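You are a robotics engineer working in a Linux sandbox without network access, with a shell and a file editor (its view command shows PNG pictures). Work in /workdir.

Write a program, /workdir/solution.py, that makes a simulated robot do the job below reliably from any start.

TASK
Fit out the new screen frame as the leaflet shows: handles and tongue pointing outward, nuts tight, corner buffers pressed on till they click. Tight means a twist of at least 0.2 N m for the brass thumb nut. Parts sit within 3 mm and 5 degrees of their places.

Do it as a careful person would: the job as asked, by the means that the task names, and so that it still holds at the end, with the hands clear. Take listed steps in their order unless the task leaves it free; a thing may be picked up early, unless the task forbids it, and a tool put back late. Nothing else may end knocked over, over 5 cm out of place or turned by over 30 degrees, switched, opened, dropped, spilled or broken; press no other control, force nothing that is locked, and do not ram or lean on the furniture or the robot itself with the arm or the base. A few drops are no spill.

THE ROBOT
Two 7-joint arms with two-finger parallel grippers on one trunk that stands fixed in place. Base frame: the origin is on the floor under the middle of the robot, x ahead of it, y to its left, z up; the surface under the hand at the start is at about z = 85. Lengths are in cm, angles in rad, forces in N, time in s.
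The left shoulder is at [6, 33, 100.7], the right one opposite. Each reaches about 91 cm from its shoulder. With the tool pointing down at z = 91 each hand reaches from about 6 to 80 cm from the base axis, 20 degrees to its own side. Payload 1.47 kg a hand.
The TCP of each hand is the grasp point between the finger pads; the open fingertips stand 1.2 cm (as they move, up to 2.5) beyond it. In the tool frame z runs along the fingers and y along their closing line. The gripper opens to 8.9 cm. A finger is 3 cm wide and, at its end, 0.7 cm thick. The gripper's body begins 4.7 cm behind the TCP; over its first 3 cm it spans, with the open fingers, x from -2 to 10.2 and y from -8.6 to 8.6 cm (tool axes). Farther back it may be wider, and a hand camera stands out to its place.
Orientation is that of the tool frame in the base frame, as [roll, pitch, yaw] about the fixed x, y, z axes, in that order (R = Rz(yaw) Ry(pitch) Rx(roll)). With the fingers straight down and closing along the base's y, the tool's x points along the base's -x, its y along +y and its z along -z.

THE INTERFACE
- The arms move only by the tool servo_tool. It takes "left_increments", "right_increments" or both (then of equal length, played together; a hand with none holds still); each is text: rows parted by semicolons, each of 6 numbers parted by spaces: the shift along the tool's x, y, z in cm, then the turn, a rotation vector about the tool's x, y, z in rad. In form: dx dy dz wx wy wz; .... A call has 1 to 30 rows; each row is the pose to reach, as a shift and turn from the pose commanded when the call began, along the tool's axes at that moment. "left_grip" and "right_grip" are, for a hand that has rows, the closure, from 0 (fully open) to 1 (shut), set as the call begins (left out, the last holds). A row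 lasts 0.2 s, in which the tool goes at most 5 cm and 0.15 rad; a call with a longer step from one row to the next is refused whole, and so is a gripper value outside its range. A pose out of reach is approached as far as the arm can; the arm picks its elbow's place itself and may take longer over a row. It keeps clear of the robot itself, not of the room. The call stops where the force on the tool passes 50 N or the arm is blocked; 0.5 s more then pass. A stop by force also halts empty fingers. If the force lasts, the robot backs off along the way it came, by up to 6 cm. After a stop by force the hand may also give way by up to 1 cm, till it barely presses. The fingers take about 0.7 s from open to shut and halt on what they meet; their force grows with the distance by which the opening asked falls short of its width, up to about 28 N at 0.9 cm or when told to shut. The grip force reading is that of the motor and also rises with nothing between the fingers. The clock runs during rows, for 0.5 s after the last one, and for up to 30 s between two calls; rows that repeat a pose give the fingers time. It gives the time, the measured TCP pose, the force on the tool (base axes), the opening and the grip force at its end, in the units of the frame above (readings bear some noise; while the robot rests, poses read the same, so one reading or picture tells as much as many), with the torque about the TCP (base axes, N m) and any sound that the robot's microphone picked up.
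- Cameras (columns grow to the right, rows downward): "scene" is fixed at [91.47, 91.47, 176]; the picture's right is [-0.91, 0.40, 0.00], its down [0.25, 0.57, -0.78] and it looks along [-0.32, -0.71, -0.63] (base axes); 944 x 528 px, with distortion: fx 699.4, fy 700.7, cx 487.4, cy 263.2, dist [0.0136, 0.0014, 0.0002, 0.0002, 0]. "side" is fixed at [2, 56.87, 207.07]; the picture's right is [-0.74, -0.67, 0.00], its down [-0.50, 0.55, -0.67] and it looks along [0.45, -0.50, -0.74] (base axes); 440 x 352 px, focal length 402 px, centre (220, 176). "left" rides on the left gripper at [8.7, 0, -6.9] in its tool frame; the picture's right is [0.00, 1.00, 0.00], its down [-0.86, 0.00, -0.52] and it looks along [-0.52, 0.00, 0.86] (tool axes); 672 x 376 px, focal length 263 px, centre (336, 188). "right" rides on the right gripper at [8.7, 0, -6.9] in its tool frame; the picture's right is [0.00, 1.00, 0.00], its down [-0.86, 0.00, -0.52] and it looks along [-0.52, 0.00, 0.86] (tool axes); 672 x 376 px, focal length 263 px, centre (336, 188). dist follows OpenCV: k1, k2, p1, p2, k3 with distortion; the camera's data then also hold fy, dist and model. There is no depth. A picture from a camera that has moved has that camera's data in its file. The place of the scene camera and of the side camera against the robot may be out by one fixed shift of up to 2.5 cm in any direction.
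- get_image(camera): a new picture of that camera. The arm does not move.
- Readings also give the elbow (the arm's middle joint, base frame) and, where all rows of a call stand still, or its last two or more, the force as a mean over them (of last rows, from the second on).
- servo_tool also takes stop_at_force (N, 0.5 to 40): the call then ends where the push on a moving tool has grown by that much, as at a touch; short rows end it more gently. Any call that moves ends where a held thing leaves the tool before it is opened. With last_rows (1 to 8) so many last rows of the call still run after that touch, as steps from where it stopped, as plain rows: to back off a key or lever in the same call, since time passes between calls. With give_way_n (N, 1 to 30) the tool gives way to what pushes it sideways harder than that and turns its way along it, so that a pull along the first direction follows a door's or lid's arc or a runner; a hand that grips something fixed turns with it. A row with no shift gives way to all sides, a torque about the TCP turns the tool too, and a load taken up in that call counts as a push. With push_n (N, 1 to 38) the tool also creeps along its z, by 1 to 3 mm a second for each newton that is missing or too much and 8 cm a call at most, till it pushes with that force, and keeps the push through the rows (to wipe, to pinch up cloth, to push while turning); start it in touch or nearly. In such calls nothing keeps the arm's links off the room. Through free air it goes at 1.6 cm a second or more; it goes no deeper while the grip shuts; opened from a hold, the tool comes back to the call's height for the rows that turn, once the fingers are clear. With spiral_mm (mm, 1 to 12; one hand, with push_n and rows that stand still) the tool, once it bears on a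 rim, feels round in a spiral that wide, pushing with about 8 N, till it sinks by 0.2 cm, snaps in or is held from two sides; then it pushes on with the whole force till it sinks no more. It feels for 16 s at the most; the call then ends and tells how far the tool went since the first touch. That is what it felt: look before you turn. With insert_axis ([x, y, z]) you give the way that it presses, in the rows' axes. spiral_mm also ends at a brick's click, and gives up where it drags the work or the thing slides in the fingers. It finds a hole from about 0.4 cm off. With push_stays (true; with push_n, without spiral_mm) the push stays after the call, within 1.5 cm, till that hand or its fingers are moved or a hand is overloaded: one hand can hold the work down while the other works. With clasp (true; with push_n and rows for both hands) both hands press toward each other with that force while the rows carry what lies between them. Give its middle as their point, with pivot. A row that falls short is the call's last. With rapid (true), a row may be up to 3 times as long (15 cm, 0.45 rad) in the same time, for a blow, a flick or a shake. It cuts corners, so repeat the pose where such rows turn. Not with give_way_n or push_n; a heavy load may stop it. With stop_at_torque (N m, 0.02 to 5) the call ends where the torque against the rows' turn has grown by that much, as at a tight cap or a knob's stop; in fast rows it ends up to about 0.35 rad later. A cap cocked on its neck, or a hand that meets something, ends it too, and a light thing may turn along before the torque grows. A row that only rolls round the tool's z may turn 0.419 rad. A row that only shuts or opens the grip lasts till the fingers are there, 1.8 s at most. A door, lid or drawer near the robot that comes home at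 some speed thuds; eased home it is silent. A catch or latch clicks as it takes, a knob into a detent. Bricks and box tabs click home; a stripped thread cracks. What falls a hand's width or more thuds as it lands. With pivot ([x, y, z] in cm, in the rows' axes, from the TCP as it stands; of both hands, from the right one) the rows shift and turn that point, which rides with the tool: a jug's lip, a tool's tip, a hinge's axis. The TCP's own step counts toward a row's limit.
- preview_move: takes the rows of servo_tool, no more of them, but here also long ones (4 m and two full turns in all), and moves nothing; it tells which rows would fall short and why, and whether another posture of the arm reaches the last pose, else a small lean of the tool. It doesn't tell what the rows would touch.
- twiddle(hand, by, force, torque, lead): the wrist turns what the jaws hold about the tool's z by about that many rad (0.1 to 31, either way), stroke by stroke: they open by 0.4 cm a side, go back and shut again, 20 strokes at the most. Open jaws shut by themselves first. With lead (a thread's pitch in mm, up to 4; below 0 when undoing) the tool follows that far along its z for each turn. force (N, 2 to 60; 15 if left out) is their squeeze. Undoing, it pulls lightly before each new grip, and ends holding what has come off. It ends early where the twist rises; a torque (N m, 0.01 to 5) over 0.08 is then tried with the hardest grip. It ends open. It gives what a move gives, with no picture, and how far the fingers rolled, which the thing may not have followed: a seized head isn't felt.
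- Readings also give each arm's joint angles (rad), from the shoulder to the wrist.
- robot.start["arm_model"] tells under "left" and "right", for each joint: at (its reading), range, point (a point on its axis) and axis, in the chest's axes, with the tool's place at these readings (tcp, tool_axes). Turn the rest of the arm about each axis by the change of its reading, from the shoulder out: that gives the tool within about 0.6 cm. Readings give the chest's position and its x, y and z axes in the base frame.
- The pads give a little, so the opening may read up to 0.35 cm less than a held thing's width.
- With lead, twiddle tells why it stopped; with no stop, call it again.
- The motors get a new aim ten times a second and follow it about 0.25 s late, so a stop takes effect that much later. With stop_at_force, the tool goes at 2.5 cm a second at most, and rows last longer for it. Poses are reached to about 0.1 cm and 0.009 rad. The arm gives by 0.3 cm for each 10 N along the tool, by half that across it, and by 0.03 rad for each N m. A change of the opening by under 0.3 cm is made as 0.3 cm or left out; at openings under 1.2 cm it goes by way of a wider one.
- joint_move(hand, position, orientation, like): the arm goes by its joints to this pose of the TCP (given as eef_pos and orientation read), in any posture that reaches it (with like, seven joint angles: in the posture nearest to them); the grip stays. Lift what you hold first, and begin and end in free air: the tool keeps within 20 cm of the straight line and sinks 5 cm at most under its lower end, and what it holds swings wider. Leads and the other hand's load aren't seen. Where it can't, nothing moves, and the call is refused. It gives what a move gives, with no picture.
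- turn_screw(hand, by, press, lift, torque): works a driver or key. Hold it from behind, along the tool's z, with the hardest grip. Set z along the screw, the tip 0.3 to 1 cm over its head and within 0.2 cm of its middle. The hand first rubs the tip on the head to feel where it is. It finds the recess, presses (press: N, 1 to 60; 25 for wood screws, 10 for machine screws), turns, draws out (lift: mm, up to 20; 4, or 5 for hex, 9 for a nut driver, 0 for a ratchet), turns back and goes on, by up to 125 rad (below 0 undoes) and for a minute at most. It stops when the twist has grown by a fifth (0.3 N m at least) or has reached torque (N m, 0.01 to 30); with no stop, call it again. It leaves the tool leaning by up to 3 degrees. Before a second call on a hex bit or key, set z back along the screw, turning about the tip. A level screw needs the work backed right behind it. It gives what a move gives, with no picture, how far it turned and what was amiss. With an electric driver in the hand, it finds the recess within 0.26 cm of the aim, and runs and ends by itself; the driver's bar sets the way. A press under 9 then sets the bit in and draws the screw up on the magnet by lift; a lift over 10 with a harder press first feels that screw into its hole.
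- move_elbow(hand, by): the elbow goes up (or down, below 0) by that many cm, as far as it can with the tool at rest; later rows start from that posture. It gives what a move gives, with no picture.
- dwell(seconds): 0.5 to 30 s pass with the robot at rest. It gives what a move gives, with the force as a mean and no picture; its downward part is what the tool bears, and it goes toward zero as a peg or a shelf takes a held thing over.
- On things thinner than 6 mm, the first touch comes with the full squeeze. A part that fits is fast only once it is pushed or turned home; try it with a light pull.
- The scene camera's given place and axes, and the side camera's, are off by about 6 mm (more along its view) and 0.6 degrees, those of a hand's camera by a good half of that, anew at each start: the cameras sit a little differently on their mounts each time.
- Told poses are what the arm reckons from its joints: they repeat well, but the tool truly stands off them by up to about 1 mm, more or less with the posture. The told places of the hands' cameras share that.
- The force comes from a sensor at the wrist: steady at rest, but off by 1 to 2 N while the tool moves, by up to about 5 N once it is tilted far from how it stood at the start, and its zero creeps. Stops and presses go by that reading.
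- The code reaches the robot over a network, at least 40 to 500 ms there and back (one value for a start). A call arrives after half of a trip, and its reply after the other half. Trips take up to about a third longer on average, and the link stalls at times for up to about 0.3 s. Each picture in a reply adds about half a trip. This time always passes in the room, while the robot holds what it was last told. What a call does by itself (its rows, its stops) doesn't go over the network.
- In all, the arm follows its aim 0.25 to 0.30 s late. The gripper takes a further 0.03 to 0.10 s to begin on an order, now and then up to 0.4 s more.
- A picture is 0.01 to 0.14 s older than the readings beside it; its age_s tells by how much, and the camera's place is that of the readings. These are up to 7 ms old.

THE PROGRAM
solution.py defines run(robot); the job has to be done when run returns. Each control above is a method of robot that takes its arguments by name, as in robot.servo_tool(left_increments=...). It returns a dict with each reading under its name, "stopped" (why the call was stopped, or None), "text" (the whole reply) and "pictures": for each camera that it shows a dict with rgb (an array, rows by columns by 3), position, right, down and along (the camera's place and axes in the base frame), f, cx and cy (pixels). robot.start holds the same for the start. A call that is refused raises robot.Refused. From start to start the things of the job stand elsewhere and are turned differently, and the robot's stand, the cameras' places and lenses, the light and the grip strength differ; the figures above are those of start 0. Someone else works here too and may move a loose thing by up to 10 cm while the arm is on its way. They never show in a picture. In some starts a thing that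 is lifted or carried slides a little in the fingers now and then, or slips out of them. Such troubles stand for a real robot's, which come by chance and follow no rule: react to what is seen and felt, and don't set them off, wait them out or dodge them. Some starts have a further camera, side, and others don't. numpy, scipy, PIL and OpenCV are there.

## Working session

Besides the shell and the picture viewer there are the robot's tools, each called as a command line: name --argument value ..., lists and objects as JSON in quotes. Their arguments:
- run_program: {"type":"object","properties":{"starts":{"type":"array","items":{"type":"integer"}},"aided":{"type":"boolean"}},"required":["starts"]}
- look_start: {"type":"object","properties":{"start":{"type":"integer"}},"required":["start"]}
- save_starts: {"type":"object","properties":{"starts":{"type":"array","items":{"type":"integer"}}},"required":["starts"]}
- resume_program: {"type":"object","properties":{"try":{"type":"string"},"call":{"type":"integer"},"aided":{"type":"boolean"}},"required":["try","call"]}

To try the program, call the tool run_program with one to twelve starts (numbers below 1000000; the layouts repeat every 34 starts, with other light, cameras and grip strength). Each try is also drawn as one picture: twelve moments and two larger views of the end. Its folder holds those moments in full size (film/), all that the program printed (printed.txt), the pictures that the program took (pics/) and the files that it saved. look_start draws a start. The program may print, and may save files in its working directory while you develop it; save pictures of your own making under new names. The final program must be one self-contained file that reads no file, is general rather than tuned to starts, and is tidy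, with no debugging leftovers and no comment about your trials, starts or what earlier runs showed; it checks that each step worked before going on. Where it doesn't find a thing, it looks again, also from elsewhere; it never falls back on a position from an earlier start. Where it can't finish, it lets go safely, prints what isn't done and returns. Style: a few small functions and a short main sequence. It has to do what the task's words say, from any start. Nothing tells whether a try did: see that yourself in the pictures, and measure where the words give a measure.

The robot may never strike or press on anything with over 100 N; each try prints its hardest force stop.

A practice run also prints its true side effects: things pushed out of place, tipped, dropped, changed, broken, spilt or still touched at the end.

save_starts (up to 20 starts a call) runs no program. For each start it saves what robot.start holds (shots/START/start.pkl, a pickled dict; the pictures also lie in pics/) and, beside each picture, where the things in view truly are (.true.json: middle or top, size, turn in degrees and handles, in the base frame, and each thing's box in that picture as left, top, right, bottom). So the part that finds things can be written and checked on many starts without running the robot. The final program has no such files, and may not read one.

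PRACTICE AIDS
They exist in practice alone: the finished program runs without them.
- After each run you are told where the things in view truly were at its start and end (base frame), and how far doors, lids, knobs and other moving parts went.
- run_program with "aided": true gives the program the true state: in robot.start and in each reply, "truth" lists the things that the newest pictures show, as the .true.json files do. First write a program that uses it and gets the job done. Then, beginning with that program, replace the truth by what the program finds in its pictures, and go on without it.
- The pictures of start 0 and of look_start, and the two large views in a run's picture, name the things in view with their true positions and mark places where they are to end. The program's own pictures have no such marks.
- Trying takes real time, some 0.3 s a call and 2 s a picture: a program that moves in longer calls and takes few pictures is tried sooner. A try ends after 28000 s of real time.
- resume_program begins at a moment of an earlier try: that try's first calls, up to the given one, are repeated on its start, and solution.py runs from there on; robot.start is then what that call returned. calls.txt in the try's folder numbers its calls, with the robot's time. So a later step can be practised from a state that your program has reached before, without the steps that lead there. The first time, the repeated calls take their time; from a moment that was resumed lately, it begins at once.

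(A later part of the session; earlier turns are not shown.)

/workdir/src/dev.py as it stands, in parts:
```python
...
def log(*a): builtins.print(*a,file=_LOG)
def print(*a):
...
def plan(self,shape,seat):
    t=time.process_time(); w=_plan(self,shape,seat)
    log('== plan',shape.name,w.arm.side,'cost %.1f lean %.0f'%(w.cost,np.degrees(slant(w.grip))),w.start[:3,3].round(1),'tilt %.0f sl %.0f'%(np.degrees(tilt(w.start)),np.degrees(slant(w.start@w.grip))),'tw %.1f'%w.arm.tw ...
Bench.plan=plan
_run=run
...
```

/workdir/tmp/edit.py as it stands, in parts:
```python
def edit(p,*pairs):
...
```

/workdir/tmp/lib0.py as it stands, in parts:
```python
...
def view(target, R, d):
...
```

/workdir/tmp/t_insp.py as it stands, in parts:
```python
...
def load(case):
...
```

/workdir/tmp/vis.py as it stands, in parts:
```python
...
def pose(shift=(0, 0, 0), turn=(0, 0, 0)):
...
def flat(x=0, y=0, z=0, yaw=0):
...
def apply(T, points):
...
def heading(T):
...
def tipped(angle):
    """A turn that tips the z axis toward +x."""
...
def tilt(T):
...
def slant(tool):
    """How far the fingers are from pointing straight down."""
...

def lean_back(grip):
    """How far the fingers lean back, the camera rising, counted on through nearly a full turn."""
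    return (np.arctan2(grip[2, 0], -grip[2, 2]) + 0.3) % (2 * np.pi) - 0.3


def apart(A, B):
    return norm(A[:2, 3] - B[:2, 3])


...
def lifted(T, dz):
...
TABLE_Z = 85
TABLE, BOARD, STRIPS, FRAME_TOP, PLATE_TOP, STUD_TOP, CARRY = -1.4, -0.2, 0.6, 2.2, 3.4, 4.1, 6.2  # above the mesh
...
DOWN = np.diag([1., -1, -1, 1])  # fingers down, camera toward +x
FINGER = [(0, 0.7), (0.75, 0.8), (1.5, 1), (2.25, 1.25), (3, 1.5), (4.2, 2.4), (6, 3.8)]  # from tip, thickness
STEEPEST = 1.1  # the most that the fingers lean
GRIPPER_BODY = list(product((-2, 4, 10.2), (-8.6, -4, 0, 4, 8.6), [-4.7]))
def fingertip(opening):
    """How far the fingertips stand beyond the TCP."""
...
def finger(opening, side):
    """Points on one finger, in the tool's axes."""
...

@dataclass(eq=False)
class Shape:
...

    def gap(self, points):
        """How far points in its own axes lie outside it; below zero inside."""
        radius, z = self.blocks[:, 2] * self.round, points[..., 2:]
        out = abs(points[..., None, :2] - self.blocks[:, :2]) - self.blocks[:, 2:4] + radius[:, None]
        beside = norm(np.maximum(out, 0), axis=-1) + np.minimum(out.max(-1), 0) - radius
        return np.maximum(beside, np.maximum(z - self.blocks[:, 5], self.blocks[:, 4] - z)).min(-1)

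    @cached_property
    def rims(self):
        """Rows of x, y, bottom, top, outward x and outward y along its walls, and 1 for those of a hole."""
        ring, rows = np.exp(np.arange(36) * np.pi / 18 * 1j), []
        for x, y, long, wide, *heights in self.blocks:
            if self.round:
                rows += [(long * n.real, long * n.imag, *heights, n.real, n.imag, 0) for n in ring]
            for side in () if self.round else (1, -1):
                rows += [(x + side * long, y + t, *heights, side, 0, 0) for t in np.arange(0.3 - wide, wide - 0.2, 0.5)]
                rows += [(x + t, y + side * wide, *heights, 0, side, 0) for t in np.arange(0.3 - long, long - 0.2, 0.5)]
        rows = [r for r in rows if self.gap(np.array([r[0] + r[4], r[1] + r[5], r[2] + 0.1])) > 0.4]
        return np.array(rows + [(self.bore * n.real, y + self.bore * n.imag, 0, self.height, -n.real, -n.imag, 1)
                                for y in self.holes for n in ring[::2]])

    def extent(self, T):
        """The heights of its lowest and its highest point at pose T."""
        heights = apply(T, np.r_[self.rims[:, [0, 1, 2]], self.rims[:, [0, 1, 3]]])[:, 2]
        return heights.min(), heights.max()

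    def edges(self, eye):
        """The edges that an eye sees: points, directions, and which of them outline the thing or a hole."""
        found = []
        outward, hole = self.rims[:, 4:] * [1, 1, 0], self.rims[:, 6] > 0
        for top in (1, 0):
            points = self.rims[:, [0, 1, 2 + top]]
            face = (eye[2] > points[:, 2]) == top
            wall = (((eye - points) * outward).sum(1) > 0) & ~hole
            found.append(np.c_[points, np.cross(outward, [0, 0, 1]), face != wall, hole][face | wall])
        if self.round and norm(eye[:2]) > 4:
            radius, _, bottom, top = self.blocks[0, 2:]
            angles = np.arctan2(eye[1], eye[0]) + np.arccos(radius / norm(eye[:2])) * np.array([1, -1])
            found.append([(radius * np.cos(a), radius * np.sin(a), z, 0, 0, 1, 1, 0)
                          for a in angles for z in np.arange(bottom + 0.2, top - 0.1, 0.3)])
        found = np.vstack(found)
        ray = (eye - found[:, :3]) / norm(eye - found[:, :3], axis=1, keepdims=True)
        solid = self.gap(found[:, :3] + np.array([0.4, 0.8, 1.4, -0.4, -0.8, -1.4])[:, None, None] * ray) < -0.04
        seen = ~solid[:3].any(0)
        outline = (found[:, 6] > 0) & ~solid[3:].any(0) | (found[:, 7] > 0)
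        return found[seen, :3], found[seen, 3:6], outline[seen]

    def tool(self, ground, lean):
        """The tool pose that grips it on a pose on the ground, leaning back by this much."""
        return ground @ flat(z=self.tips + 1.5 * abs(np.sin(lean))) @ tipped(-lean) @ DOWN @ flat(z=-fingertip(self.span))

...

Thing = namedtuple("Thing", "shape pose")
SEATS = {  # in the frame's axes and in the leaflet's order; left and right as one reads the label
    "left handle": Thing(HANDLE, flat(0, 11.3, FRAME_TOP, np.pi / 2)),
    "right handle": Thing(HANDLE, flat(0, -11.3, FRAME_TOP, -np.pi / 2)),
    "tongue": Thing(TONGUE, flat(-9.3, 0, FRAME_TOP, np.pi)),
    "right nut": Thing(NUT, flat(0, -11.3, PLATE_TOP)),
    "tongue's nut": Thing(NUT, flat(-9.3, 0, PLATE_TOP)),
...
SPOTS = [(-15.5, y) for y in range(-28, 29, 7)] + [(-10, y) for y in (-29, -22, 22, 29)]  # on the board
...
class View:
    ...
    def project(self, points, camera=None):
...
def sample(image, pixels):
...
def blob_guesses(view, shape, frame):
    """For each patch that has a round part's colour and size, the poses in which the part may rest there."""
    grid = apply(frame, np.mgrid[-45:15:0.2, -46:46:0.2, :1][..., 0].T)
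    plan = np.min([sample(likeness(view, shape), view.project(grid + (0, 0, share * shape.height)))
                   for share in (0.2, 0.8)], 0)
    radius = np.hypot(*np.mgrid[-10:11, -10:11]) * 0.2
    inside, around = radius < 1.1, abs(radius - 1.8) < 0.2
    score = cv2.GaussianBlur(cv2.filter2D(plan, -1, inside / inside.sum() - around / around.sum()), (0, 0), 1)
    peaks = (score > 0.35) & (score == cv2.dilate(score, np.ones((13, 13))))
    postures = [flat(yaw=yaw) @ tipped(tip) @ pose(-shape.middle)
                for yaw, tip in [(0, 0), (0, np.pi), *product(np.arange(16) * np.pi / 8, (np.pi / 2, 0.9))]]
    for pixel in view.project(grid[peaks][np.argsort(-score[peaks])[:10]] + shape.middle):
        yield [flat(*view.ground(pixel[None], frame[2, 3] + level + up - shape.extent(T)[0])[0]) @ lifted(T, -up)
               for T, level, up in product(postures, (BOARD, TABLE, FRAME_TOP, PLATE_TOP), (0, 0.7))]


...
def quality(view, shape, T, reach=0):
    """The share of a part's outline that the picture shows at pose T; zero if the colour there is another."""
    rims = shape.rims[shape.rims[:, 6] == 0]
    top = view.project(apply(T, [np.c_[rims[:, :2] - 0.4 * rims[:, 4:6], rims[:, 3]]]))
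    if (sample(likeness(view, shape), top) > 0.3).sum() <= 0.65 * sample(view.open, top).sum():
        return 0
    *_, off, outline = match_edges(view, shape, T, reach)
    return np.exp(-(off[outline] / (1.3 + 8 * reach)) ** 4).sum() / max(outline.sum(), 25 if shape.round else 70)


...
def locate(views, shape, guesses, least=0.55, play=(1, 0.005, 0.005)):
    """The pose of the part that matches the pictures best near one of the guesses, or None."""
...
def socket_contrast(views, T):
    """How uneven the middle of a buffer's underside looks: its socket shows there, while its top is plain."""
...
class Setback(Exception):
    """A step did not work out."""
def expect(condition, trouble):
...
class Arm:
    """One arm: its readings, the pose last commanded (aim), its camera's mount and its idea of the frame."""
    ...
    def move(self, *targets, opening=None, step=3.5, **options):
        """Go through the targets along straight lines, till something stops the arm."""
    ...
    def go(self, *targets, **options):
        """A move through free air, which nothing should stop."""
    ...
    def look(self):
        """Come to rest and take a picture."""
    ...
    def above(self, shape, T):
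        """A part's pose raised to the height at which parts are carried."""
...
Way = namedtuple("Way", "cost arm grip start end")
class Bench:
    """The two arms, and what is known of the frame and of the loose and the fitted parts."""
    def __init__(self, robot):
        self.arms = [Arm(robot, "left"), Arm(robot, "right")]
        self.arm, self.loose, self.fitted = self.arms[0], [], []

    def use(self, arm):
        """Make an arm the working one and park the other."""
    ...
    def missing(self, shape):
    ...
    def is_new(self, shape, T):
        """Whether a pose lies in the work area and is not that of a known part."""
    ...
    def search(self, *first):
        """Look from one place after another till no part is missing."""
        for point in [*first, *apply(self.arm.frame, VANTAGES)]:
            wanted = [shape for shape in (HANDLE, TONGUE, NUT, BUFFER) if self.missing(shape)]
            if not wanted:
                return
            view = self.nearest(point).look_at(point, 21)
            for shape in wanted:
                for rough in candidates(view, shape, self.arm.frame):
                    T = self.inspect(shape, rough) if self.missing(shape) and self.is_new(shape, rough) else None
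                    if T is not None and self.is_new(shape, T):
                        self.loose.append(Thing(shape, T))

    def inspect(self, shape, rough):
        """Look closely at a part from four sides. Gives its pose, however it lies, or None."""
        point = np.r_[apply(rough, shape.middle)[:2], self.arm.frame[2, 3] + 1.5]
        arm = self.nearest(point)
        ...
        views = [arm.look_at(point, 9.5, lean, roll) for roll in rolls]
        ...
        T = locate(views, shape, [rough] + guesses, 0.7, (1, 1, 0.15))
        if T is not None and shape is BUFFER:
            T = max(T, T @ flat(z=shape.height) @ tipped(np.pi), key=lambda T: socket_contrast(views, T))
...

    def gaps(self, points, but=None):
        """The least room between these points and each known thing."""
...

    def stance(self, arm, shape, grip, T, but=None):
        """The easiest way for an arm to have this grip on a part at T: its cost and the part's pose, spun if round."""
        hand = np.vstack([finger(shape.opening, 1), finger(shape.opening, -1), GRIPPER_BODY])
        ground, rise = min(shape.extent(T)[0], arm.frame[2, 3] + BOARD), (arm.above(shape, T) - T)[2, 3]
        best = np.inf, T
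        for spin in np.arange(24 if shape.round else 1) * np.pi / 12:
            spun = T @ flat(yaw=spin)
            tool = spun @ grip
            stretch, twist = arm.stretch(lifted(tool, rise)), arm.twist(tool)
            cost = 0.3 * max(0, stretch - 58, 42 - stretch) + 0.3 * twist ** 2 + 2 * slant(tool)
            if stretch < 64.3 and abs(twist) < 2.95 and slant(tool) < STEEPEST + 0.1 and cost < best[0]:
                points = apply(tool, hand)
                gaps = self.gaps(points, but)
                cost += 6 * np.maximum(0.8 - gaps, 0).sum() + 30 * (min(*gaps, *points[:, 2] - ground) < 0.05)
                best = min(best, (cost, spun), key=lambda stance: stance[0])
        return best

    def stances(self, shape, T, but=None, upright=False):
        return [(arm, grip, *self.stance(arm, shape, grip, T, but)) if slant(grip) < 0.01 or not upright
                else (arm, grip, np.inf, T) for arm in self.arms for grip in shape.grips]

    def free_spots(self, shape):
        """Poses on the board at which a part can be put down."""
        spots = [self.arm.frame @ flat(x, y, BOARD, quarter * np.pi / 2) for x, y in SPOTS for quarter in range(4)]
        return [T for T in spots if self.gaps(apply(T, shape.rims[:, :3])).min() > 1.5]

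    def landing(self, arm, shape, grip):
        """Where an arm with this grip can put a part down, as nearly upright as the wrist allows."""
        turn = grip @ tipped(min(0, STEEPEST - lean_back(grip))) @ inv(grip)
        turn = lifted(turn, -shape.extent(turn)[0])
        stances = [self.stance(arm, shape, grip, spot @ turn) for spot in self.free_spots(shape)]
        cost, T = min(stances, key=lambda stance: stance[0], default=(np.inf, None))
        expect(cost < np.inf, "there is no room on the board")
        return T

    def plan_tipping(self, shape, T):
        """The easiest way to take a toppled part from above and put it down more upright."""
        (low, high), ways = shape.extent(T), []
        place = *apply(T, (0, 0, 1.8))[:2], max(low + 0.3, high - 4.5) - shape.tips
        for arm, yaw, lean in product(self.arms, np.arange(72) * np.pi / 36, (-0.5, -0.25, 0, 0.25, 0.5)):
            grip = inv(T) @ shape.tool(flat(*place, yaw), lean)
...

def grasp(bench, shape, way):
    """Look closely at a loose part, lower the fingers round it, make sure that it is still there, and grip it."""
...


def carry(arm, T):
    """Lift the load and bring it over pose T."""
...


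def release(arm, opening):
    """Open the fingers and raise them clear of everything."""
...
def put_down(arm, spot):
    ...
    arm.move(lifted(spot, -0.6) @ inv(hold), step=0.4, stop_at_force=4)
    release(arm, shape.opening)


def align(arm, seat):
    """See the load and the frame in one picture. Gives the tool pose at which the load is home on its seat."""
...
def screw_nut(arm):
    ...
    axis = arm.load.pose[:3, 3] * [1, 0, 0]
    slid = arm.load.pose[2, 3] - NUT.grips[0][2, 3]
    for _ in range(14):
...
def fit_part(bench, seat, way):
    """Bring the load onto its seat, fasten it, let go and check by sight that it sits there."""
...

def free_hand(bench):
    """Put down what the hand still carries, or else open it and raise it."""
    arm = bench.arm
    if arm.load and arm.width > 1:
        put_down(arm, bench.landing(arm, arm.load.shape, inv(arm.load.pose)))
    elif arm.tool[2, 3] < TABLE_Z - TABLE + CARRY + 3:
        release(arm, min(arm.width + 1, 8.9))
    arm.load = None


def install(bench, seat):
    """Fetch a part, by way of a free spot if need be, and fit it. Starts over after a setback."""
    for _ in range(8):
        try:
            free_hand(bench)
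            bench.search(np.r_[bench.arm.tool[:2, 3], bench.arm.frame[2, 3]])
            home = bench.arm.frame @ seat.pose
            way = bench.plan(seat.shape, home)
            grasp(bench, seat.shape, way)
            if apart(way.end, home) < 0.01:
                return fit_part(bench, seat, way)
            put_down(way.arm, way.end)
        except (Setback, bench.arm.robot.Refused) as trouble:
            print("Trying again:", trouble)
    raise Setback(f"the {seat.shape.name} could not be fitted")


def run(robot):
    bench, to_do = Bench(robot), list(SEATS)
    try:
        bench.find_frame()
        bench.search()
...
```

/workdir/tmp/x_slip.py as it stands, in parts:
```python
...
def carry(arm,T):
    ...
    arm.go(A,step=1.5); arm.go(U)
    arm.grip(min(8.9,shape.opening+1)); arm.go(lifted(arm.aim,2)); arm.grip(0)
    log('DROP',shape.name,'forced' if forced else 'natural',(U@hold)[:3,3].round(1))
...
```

```bash
cd /workdir; python3 tmp/mont.py tmp/m.png 3 0.6 runs/028_start46/v078* runs/028_start47/v153* runs/028_start51/v124* runs/028_start55/v240* runs/028_start50/v096* runs/028_start53/v078*; grep -E "^DROP" runs/028_*/log.txt | grep -E "nut|buffer" | cut -c10-60 | tr '\n' ';'
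```

```text
start47/log.txt:DROP nut forced [60.7 -8.3 92.9];start47/log.txt:DROP buffer forced [ 59.6 -19.6  92;start48/log.txt:DROP nut forced [ 67.1 -17.2  92.8];start50/log.txt:DROP nut natural [ 67.3 -18.2  92.7;start51/log.txt:DROP nut natural [ 62.5 -14.8  92.7;start52/log.txt:DROP nut natural [ 67.3 -18.2  92.6;start52/log.txt:DROP buffer natural [ 68.4 -18.2  9;start55/log.txt:DROP nut forced [58.   0.7 92.7];start56/log.txt:DROP nut forced [57.9  0.9 92.8];start56/log.txt:DROP buffer forced [ 59.6 -19.2  92;
```

View /workdir/tmp/m.png

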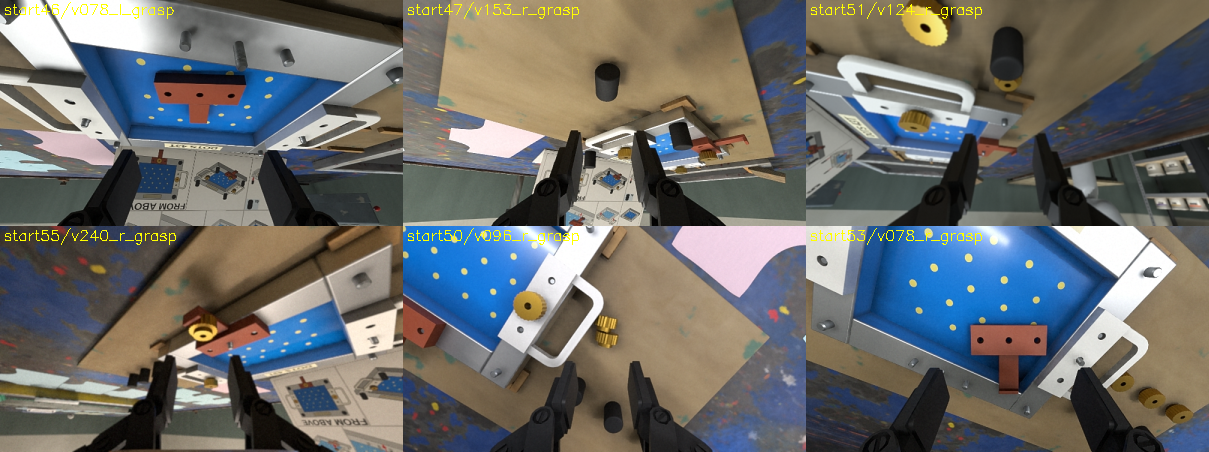

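```bash
cd /workdir; python3 - <<'E'
import sys; sys.path.insert(0,'/workdir/tmp')
from edit import edit
edit('a_geometry.py',(("def lean_back","def apart"),""))
edit('b_things.py',
(("@dataclass(eq=False)","    def gap"),'''def opening_for(width):
    return min(width + 1.2, 8.9)


Grip = namedtuple("Grip", "pose width cost")  # the pose is the tool's, in the part's axes


@dataclass(eq=False)
class Shape:
    """A thing made of upright blocks (x, y, half length, half width, bottom, top), or if round, of cylinders."""
    name: str
    blocks: np.ndarray
    holds: list = ()  # where it can be gripped: x, y, z, the hand's heading and the width; the first is the best
    round: bool = False
    holes: tuple = ()  # their places along y
    bore: float = 0  # their radius

    def __post_init__(self):
        self.blocks = np.array(self.blocks)
        self.height, self.middle = self.blocks[0, 5], self.blocks[0, 5] * np.array([0, 0, 0.5])
        self.turns = [0] if self.round else [0, np.pi]

'''),
(("    def extent","    def edges"),'''    @cached_property
    def corners(self):
        return np.r_[self.rims[:, [0, 1, 2]], self.rims[:, [0, 1, 3]]]

    def lowest(self, T):
        return apply(T, self.corners)[:, 2].min()

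'''),
(("    def tool(","Thing = named"),'''    def rest(self, tool):
        """Its pose on the ground when a hand that holds it so puts it down as upright as it can."""
        lean = (np.arctan2(tool[2, 0], -tool[2, 2]) + 0.3) % (2 * np.pi) - 0.3
        T = tool @ tipped(min(0, STEEPEST - lean)) @ inv(tool)
        return flat(z=-self.lowest(T)) @ pose(-T[:3, 3] * (1, 1, 0)) @ T

    @cached_property
    def grips(self):
        """Grips from above, for fitting it; the first is upright."""
        x, y, z, yaw, width = self.holds[0]
        leans = np.radians([0, 10, 20, 30, 40] if self.round else [0, *range(-15, 0, 5), *range(5, 40, 5)])
        return [Grip(flat(x, y, z - 0.4 + 1.5 * abs(np.sin(lean)), yaw + turn) @ tipped(-lean) @ DOWN
                     @ flat(z=-fingertip(width)), width, 0) for lean, turn in product(leans, self.turns)]

    @cached_property
    def spare_grips(self):
        """Grips from all round, for moving it however it lies. A firm one that sets it down upright costs least."""
        grips = []
        for (x, y, z, yaw, width), turn, lean, aside, depth in product(
                self.holds, self.turns, np.arange(24) * np.pi / 12, (0, -0.8, 0.8), (0.7, 0.35, 0, -0.35)):
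            tips = flat(x, y, z, yaw + turn) @ tipped(-lean) @ DOWN @ flat(aside, 0, depth)
            tool = tips @ flat(z=-fingertip(width))
            pad = apply(tips, PAD + (0, width / 2 - 0.06, 0))
            contact, own = (self.gap(pad) < 0).sum(), apply(inv(tool), self.corners)
            if contact > 3 and ((own[:, 2] > -4.4) | (own[:, 0] < -2.3)).all():
                T = self.rest(tool)
                drop = max(0, -apply(T, pad)[:, 2].min())
                grips.append(Grip(tool, width, 15 * tilt(T) + 2 * T[2, 3] + 4 * drop + 40 / contact + abs(x + y)))
        return grips


HANDLE = Shape("handle", [(0, 0, 1.6, 5, 0, 1.2), (5.17, 0, 0.43, 3.6, 0, 0.85), (3, 4.47, 1.4, 0.53, 0, 0.85),
                          (3, -4.47, 1.4, 0.53, 0, 0.85)],
               [(0, y, 0.6, np.pi / 2, 3.2) for y in (0, 1.8, -1.8)], holes=(-3, 0, 3), bore=0.35)
TONGUE = Shape("tongue", [(0, 0, 1.6, 4, 0, 1.2), (3.8, 0, 2.2, 1.1, 0, 0.5)],
               [(0, 0, 0.6, 0, 8), (3.8, 0, 0.25, 0, 2.2), (0, 3, 0.6, np.pi / 2, 3.2), (0, -3, 0.6, np.pi / 2, 3.2)],
               holes=(-3, 0, 3), bore=0.35)
NUT = Shape("nut", [(0, 0, 1.34, 1.34, 0.55, 1.58), (0, 0, 0.9, 0.9, 0, 0.55)], [(0, 0, 0.8, 0, 2.6)],
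            round=True, holes=(0,), bore=0.27)
BUFFER = Shape("buffer", [(0, 0, 1.18, 1.18, 0, 3.05)], [(0, 0, 1.4, 0, 2.3)], round=True)

'''),
("if contact > 3 and ((own[:, 2] > -4.4) | (own[:, 0] < -2.3)).all():",
 "clear = self.gap(apply(tool, fingers(opening_for(width)))).min() > 0.1\n            if contact > 3 and clear and ((own[:, 2] > -4.4) | (own[:, 0] < -2.3)).all():"),
("def opening_for",'''def fingers(opening):
    return np.r_[finger(opening, 1), finger(opening, -1)]


def opening_for'''),
("STEEPEST =","PAD = np.array(list(product(np.linspace(-1.5, 1.5, 13), [0], np.linspace(-0.1, -1.6, 7))))  # from the fingertip\nSTEEPEST ="))
edit('d_parts.py',("shape.extent(T)[0]","shape.lowest(T)"),
(("    rims = shape.rims[shape","    if (sample("),'''    rims = shape.rims[shape.rims[:, 6] == 0]
    within = apply(T, np.vstack([np.c_[rims[:, :2] - 0.4 * rims[:, 4:6], rims[:, face]] for face in (2, 3)]))
    top = view.project([within[within[:, 2].argsort()[len(rims):]]])
'''))
edit('e_arm.py',("shape.extent(T)[0]","shape.lowest(T)"))
edit('f_bench.py',
("self.arm, self.loose, self.fitted = self.arms[0], [], []","self.arm, self.loose, self.fitted = self.arms[0], [], []\n        self.tried = []  # the tool poses of the grasps made for the seat in hand"),
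(("                    T = self.inspect(shape, rough) if","    def inspect"),'''                    if self.missing(shape) and self.is_new(shape, rough):
                        self.inspect(shape, rough)

'''),
("Look closely at a part from four sides. Gives its pose, however it lies, or None.","Look closely from four sides, and note the part that lies there, in whatever pose."),
(("        if T is not None and shape is BUFFER","    def gaps"),'''        if T is not None and self.is_new(shape, T):
            if shape is BUFFER:
                T = max(T, T @ flat(z=shape.height) @ tipped(np.pi), key=lambda T: socket_contrast(views, T))
            self.loose.append(Thing(shape, T if tilt(T) > 0.07 else flat(*T[:3, 3], heading(T))))

'''),
(("    def stance(",None),'''    def stance(self, arm, shape, grip, T, but=None):
        """The easiest way for an arm to have this grip on a part at T: its cost and the part's pose, spun if round."""
        hand = np.r_[fingers(opening_for(grip.width)), GRIPPER_BODY]
        ground, rise = min(shape.lowest(T), arm.frame[2, 3] + BOARD), (arm.above(shape, T) - T)[2, 3]
        best = np.inf, T
        for spin in np.arange(24 if shape.round else 1) * np.pi / 12:
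            spun = T @ flat(yaw=spin)
            tool = spun @ grip.pose
            if slant(tool) > STEEPEST + 0.1:
                continue
            stretch, twist = arm.stretch(lifted(tool, rise)), arm.twist(tool)
            cost = 0.3 * max(0, stretch - 58, 42 - stretch) + 0.3 * twist ** 2 + 2 * slant(tool)
            if stretch < 64.3 and abs(twist) < 2.95 and cost < best[0]:
                points = apply(tool, hand)
                gaps = np.r_[self.gaps(points, but), points[:, 2].min() - ground + 0.05]
                cost += 6 * np.maximum(0.8 - gaps[:-1], 0).sum() + (gaps < 0.1) @ (30 - 10 * gaps)
                cost += 8 * sum(but is T and norm(tool - earlier) < 0.8 for earlier in self.tried)
                best = min(best, (cost, spun), key=lambda stance: stance[0])
        return best

    def landing(self, arm):
        """A free spot for an arm's load, if possible one that both arms can reach."""
        shape, grip = arm.load.shape, Grip(inv(arm.load.pose), arm.width, 0)
        stances = []
        for (x, y), yaw in product(SPOTS, np.arange(8) * np.pi / 4):
            T = arm.frame @ flat(x, y, BOARD, yaw) @ shape.rest(grip.pose)
            if self.gaps(apply(T, shape.corners)).min() > 1.5:
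                cost, T = self.stance(arm, shape, grip, T)
                stances.append((cost + 0.5 * abs(y), T))
        cost, T = min(stances, key=lambda stance: stance[0], default=(np.inf, None))
        expect(cost < np.inf, "there is no room on the board")
        return T

    def plan(self, shape, seat):
        """The easiest way for a loose part to its seat, or with no end, a way to take it to a better place first."""
        parts = [part.pose for part in self.loose if part.shape is shape]
        expect(parts, f"no loose {shape.name} is to be seen")
        parts = [T for T in parts if (abs(inv(self.arm.frame) @ T)[:2, 3] < (17, 19)).all()] or parts
        ends = [(arm, grip, *self.stance(arm, shape, grip, seat, parts[0]))
                for arm, grip in product(self.arms, shape.grips[:1] if shape is NUT else shape.grips)]
        ways = [Way(first + last, arm, grip, start, end) for (arm, grip, last, end), T in product(ends, parts)
                for first, start in [self.stance(arm, shape, grip, T, T)]]
        detour = 20 + min(last for _, _, last, _ in ends)
        if min(way.cost for way in ways) > detour:
            ways += [Way(detour + first + grip.cost, arm, grip, start, None)
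                     for arm, grip, T in product(self.arms, shape.grips + shape.spare_grips, parts)
                     for first, start in [self.stance(arm, shape, grip, T, T)]]
        way = min(ways, key=lambda way: way.cost)
        expect(way.cost < np.inf, f"no {shape.name} is within reach")
        return way

'''))
edit('g_steps.py',
(("def grasp","def carry"),'''def confirm(arm, shape, T):
    """Make sure by sight that a part is still at T, and give its exact pose; a toppled one is only felt."""
    seen = locate([arm.look()], shape, [T]) if tilt(T) < 0.8 else T
    expect(seen is not None and apart(seen, T) < 0.5, f"the {shape.name} is no longer there")
    return seen


def grasp(bench, shape, way):
    """Lower the fingers round a loose part and grip it."""
    arm, grip = bench.use(way.arm), way.grip.pose
    bench.loose = [part for part in bench.loose if apart(part.pose, way.start) > 0.01]
    bench.tried.append(way.start @ grip)
    arm.go(arm.above(shape, way.start) @ grip, opening=opening_for(way.grip.width))
    T = confirm(arm, shape, way.start)
    tool = T @ grip
    clear = pose(2.5 * ((0, 0, 1) - tool[:3, 1] * tool[2, 1])) @ tool
    arm.move(arm.above(shape, T) @ grip, clear, tool, step=0.5, stop_at_force=5)
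    expect(abs(arm.tool - tool)[2, 3] < 0.3, "the fingers met something")
    T = confirm(arm, shape, T)
    arm.grip(0)
    expect(abs(arm.width - way.grip.width) < 0.4, f"the {shape.name} is not in the grip")
    T = confirm(arm, shape, T)
    arm.load, arm.clicked = Thing(shape, inv(arm.tool) @ T), False


'''),
(("def release","def align"),'''def release(arm):
    """Open the fingers and raise them clear of everything."""
    arm.load = None
    arm.grip(opening_for(arm.width))
    arm.move(lifted(arm.aim, max(0, arm.frame[2, 3] + CARRY + 3.5 - arm.aim[2, 3])), step=1.5)


'''),
("NUT.grips[0][2, 3]","NUT.grips[0].pose[2, 3]"),
("    release(arm, shape.opening)\n    view","    release(arm)\n    view"),
(("def free_hand","def run"),'''def free_hand(bench):
    """Put down what the hand still carries and see how it lies, or else open the hand and raise it."""
    arm = bench.arm
    if arm.load and arm.width > 1:
        (shape, hold), spot = arm.load, bench.landing(arm)
        carry(arm, spot)
        arm.move(lifted(spot, -0.6) @ inv(hold), step=0.4, stop_at_force=4)
        release(arm)
        bench.inspect(shape, spot)
    elif arm.tool[2, 3] < TABLE_Z - TABLE + CARRY + 3:
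        release(arm)
    arm.load = None


def install(bench, seat):
    """Fetch a part, by way of a free spot if need be, and fit it. Starts over after a setback."""
    bench.tried = []
    for _ in range(10):
        try:
            free_hand(bench)
            bench.search(np.r_[bench.arm.tool[:2, 3], bench.arm.frame[2, 3]])
            way = bench.plan(seat.shape, bench.arm.frame @ seat.pose)
            grasp(bench, seat.shape, way)
            if way.end is not None:
                return fit_part(bench, seat, way)
        except (Setback, bench.arm.robot.Refused) as trouble:
            print("Trying again:", trouble)
    raise Setback(f"the {seat.shape.name} could not be fitted")


'''))
edit('dev.py',(("    log('== plan'","Bench.plan="),'''    g=w.grip.pose
    log('== plan',shape.name,w.arm.side,'cost %.1f gc %.1f w %.1f lean %.0f'%(w.cost,w.grip.cost,w.grip.width,np.degrees(np.arctan2(g[2,0],-g[2,2]))),w.start[:3,3].round(1),'tilt %.0f sl %.0f'%(np.degrees(tilt(w.start)),np.degrees(slant(w.start@g))),'tw %.1f'%w.arm.twist(w.start@g),'->',w.end is not None and w.end[:3,3].round(1),'cpu %.1f'%(time.process_time()-t)); return w
_landing=Bench.landing
def landing(self,arm):
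    T=_landing(self,arm); tool=T@inv(arm.load.pose); log('== landing',T[:3,3].round(1),'tilt %.0f sl %.0f tw %.1f st %.0f'%(np.degrees(tilt(T)),np.degrees(slant(tool)),arm.twist(tool),arm.stretch(tool))); return T
Bench.landing=landing
'''))
edit('/workdir/tmp/x_slip.py',("min(8.9,shape.opening+1)","min(8.9,arm.width+2.5)"))
E
./build.sh tmp/x_slip.py; cat > tmp/t_plan.py <<'E'
import sys,time; sys.path.insert(0,'tmp')
from vis import *
np.set_printoptions(precision=1,suppress=True,linewidth=200)
def bench(nfit):
    B=Bench.__new__(Bench); B.arms=[]
    for s,y in (('left',33),('right',-33)):
        a=Arm.__new__(Arm); a.side=s; a.shoulder=np.array([6,y,100.7]); a.frame=flat(67.5,1,86.4); B.arms.append(a)
    B.arm=B.arms[0]; B.tried=[]; B.fitted=[Thing(s.shape,B.arm.frame@s.pose) for s in list(SEATS.values())[:nfit]]
    B.loose=[Thing(NUT,flat(67,y,86.2)) for y in (-19,-31)]+[Thing(BUFFER,flat(61,y,86.2)) for y in (-19,-25,-31,34.5)]
    return B
def test(n,T,rounds=3):
    B=bench(n); seat=list(SEATS.values())[n]; sh=seat.shape; B.loose=[p for p in B.loose if p.shape is not sh or n<6]
    for k in range(rounds):
        B.loose.append(Thing(sh,T)); t=time.time(); w=B.plan(sh,B.arm.frame@seat.pose); g=w.grip.pose
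        B.loose=[p for p in B.loose if apart(p.pose,w.start)>0.01]
        s='%s %s tilt %.0f: %s cost %.1f gc %.1f w %.1f lean %.0f slant %.0f tip %s %.1fs'%(sh.name,w.start[:3,3],np.degrees(tilt(w.start)),w.arm.side,w.cost,w.grip.cost,w.grip.width,np.degrees(np.arctan2(g[2,0],-g[2,2])),np.degrees(slant(w.start@g)),apply(g,(0,0,fingertip(w.grip.width))),time.time()-t)
        if w.end is not None: print('  '*k+s,'DIRECT'); break
        w.arm.load=Thing(sh,inv(g)); w.arm.width=w.grip.width; T=B.landing(w.arm); print('  '*k+s,'->',T[:3,3],'%.0f st %.0f'%(np.degrees(tilt(T)),w.arm.stretch(T@g)))
        if tilt(T)<0.6: T=flat(*T[:2,3],86.2,heading(T))
for s in (HANDLE,TONGUE,NUT,BUFFER):
    t=time.time(); print(len(s.spare_grips),'%.1f'%(time.time()-t),end='; ')
print()
test(2,flat(64.6,-0.1,87.6,0.14)@pose(turn=(np.pi,0,0)))
test(2,flat(64.74,-3.82,87,np.radians(-150))@tipped(-0.33))
test(2,flat(62.26,-4.53,87.28,np.pi)@tipped(-0.54))
test(4,flat(59.7,-15.6,87.8)@tipped(np.pi))
test(4,flat(53.9,1,90.7)@tipped(np.pi))
test(4,flat(70,3,87.74,1)@tipped(np.pi/2))
test(5,flat(67,-25,86.2))
test(9,flat(60.9,-21.6,87.4,-2.3)@tipped(np.pi/2))
test(9,flat(74,-25,87.4,0.3)@tipped(np.pi/2))
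test(0,flat(74,24,87.4,0.3)@tipped(np.pi))
E
python3 tmp/t_plan.py
```

```text
884 tmp/vis.py
1036 0.8; 1624 1.0; 253 0.1; 288 0.1; 
tongue [64.6 -0.1 87.6] tilt 180: right cost 58.2 gc 35.2 w 8.0 lean 180 slant 0 tip [-0.   0.   1.3] 1.5s -> [52.   1.  88.2] 117 st 35
  tongue [52.   1.  88.2] tilt 117: left cost 34.3 gc 10.1 w 8.0 lean 90 slant 27 tip [ 0.4 -0.   0.6] 1.6s -> [52.   1.  86.9] 27 st 33
    tongue [52.   1.  86.2] tilt 0: left cost 1.7 gc 0.0 w 8.0 lean 0 slant 0 tip [0.  0.  0.2] 0.1s DIRECT
tongue [64.7 -3.8 87. ] tilt 19: left cost 28.6 gc 4.7 w 3.2 lean 60 slant 62 tip [0.  3.1 1.5] 1.4s -> [ 52.  -20.   86.2] 0 st 46
  tongue [ 52.  -20.   86.2] tilt 0: right cost 1.7 gc 0.0 w 8.0 lean 0 slant 0 tip [0.  0.  0.2] 0.1s DIRECT
tongue [62.3 -4.5 87.3] tilt 31: right cost 29.7 gc 8.0 w 2.2 lean 30 slant 1 tip [3.8 0.  0.2] 1.5s -> [52.   1.  86.2] 0 st 38
  tongue [52.   1.  86.2] tilt 0: left cost 1.7 gc 0.0 w 8.0 lean 0 slant 0 tip [0.  0.  0.2] 0.1s DIRECT
nut [ 59.7 -15.6  87.8] tilt 180: right cost 62.8 gc 33.4 w 2.6 lean 150 slant 30 tip [0.  0.  0.8] 2.1s -> [52.   8.  87.5] 87 st 57
  nut [52.   8.  87.5] tilt 87: left cost 30.5 gc 7.9 w 2.6 lean 75 slant 19 tip [0.3 0.  0.7] 1.5s -> [52.  -6.  86.4] 12 st 56
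    nut [52.  -6.  86.2] tilt 0: left cost 1.9 gc 0.0 w 2.6 lean 0 slant 0 tip [0.  0.  0.4] 0.0s DIRECT
nut [53.9  1.  90.7] tilt 180: right cost 49.7 gc 23.3 w 2.6 lean 135 slant 45 tip [-0.1  0.   1.9] 1.8s -> [52.   8.  87.3] 72 st 41
  nut [52.   8.  87.3] tilt 72: left cost 25.5 gc 2.5 w 2.6 lean 60 slant 12 tip [0.7 0.  1.3] 1.4s -> [52.  -6.  86.2] 0 st 43
    nut [52.  -6.  86.2] tilt 0: left cost 1.9 gc 0.0 w 2.6 lean 0 slant 0 tip [0.  0.  0.4] 0.0s DIRECT
nut [70.   3.  87.7] tilt 90: left cost 31.6 gc 7.5 w 2.6 lean 75 slant 21 tip [0.2 0.  1.6] 1.3s -> [52.  -6.  86.4] 12 st 44
  nut [52.  -6.  86.2] tilt 0: left cost 1.9 gc 0.0 w 2.6 lean 0 slant 0 tip [0.  0.  0.4] 0.0s DIRECT
nut [ 67.  -31.   86.2] tilt 0: right cost 22.7 gc 0.0 w 2.6 lean 0 slant 0 tip [0.  0.  0.4] 5.3s -> [52.  -6.  86.2] 0 st 48
  nut [52.  -6.  86.2] tilt 0: left cost 2.7 gc 0.0 w 2.6 lean 0 slant 0 tip [0.  0.  0.4] 0.0s DIRECT
buffer [ 60.9 -21.6  87.4] tilt 90: right cost 24.7 gc 1.3 w 2.3 lean 60 slant 30 tip [0.3 0.  1.2] 1.5s -> [52.   8.  86.2] 0 st 45
  buffer [52.   8.  86.2] tilt 0: left cost 0.0 gc 0.0 w 2.3 lean 0 slant 0 tip [0. 0. 1.] 0.1s DIRECT
buffer [ 74.  -25.   87.4] tilt 90: right cost 31.6 gc 9.2 w 2.3 lean 90 slant 15 tip [0.4 0.  1.4] 1.0s -> [52.   8.  86.7] 27 st 40
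  buffer [52.   8.  86.2] tilt 0: left cost 0.0 gc 0.0 w 2.3 lean 0 slant 0 tip [0. 0. 1.] 0.1s DIRECT
handle [74.  24.  87.4] tilt 180: left cost 59.4 gc 34.9 w 3.2 lean 150 slant 30 tip [-0.  -0.7  0.2] 0.9s -> [52.   1.  91.2] 87 st 50
  handle [52.   1.  91.2] tilt 87: left cost 24.9 gc 1.4 w 3.2 lean 60 slant 27 tip [-0.  -0.4  1.3] 1.0s -> [ 52.  -20.   86.2] 0 st 44
    handle [ 52.  -20.   86.2] tilt 0: left cost 3.0 gc 0.0 w 3.2 lean 15 slant 15 tip [0.  0.  0.6] 0.1s DIRECT
```

```bash
cd /workdir; ls; ls src; cat build.sh; wc -l src/*.py
```

```text
build.sh
pics
runs
shots
solution.py
src
start0
tmp
a_geometry.py
b_things.py
c_view.py
d_parts.py
dev.py
e_arm.py
f_bench.py
g_steps.py
x_collect.py
#!/bin/bash
cd /workdir
cat src/[a-g]_*.py > tmp/vis.py
if [ "$1" = final ]; then cp tmp/vis.py solution.py; else cat tmp/vis.py src/dev.py $1 > solution.py; fi
python3 -m pyflakes tmp/vis.py 2>/dev/null; wc -l tmp/vis.py
   70 src/a_geometry.py
  162 src/b_things.py
  103 src/c_view.py
  134 src/d_parts.py
   64 src/dev.py
  116 src/e_arm.py
  135 src/f_bench.py
  164 src/g_steps.py
   16 src/x_collect.py
  964 total
```

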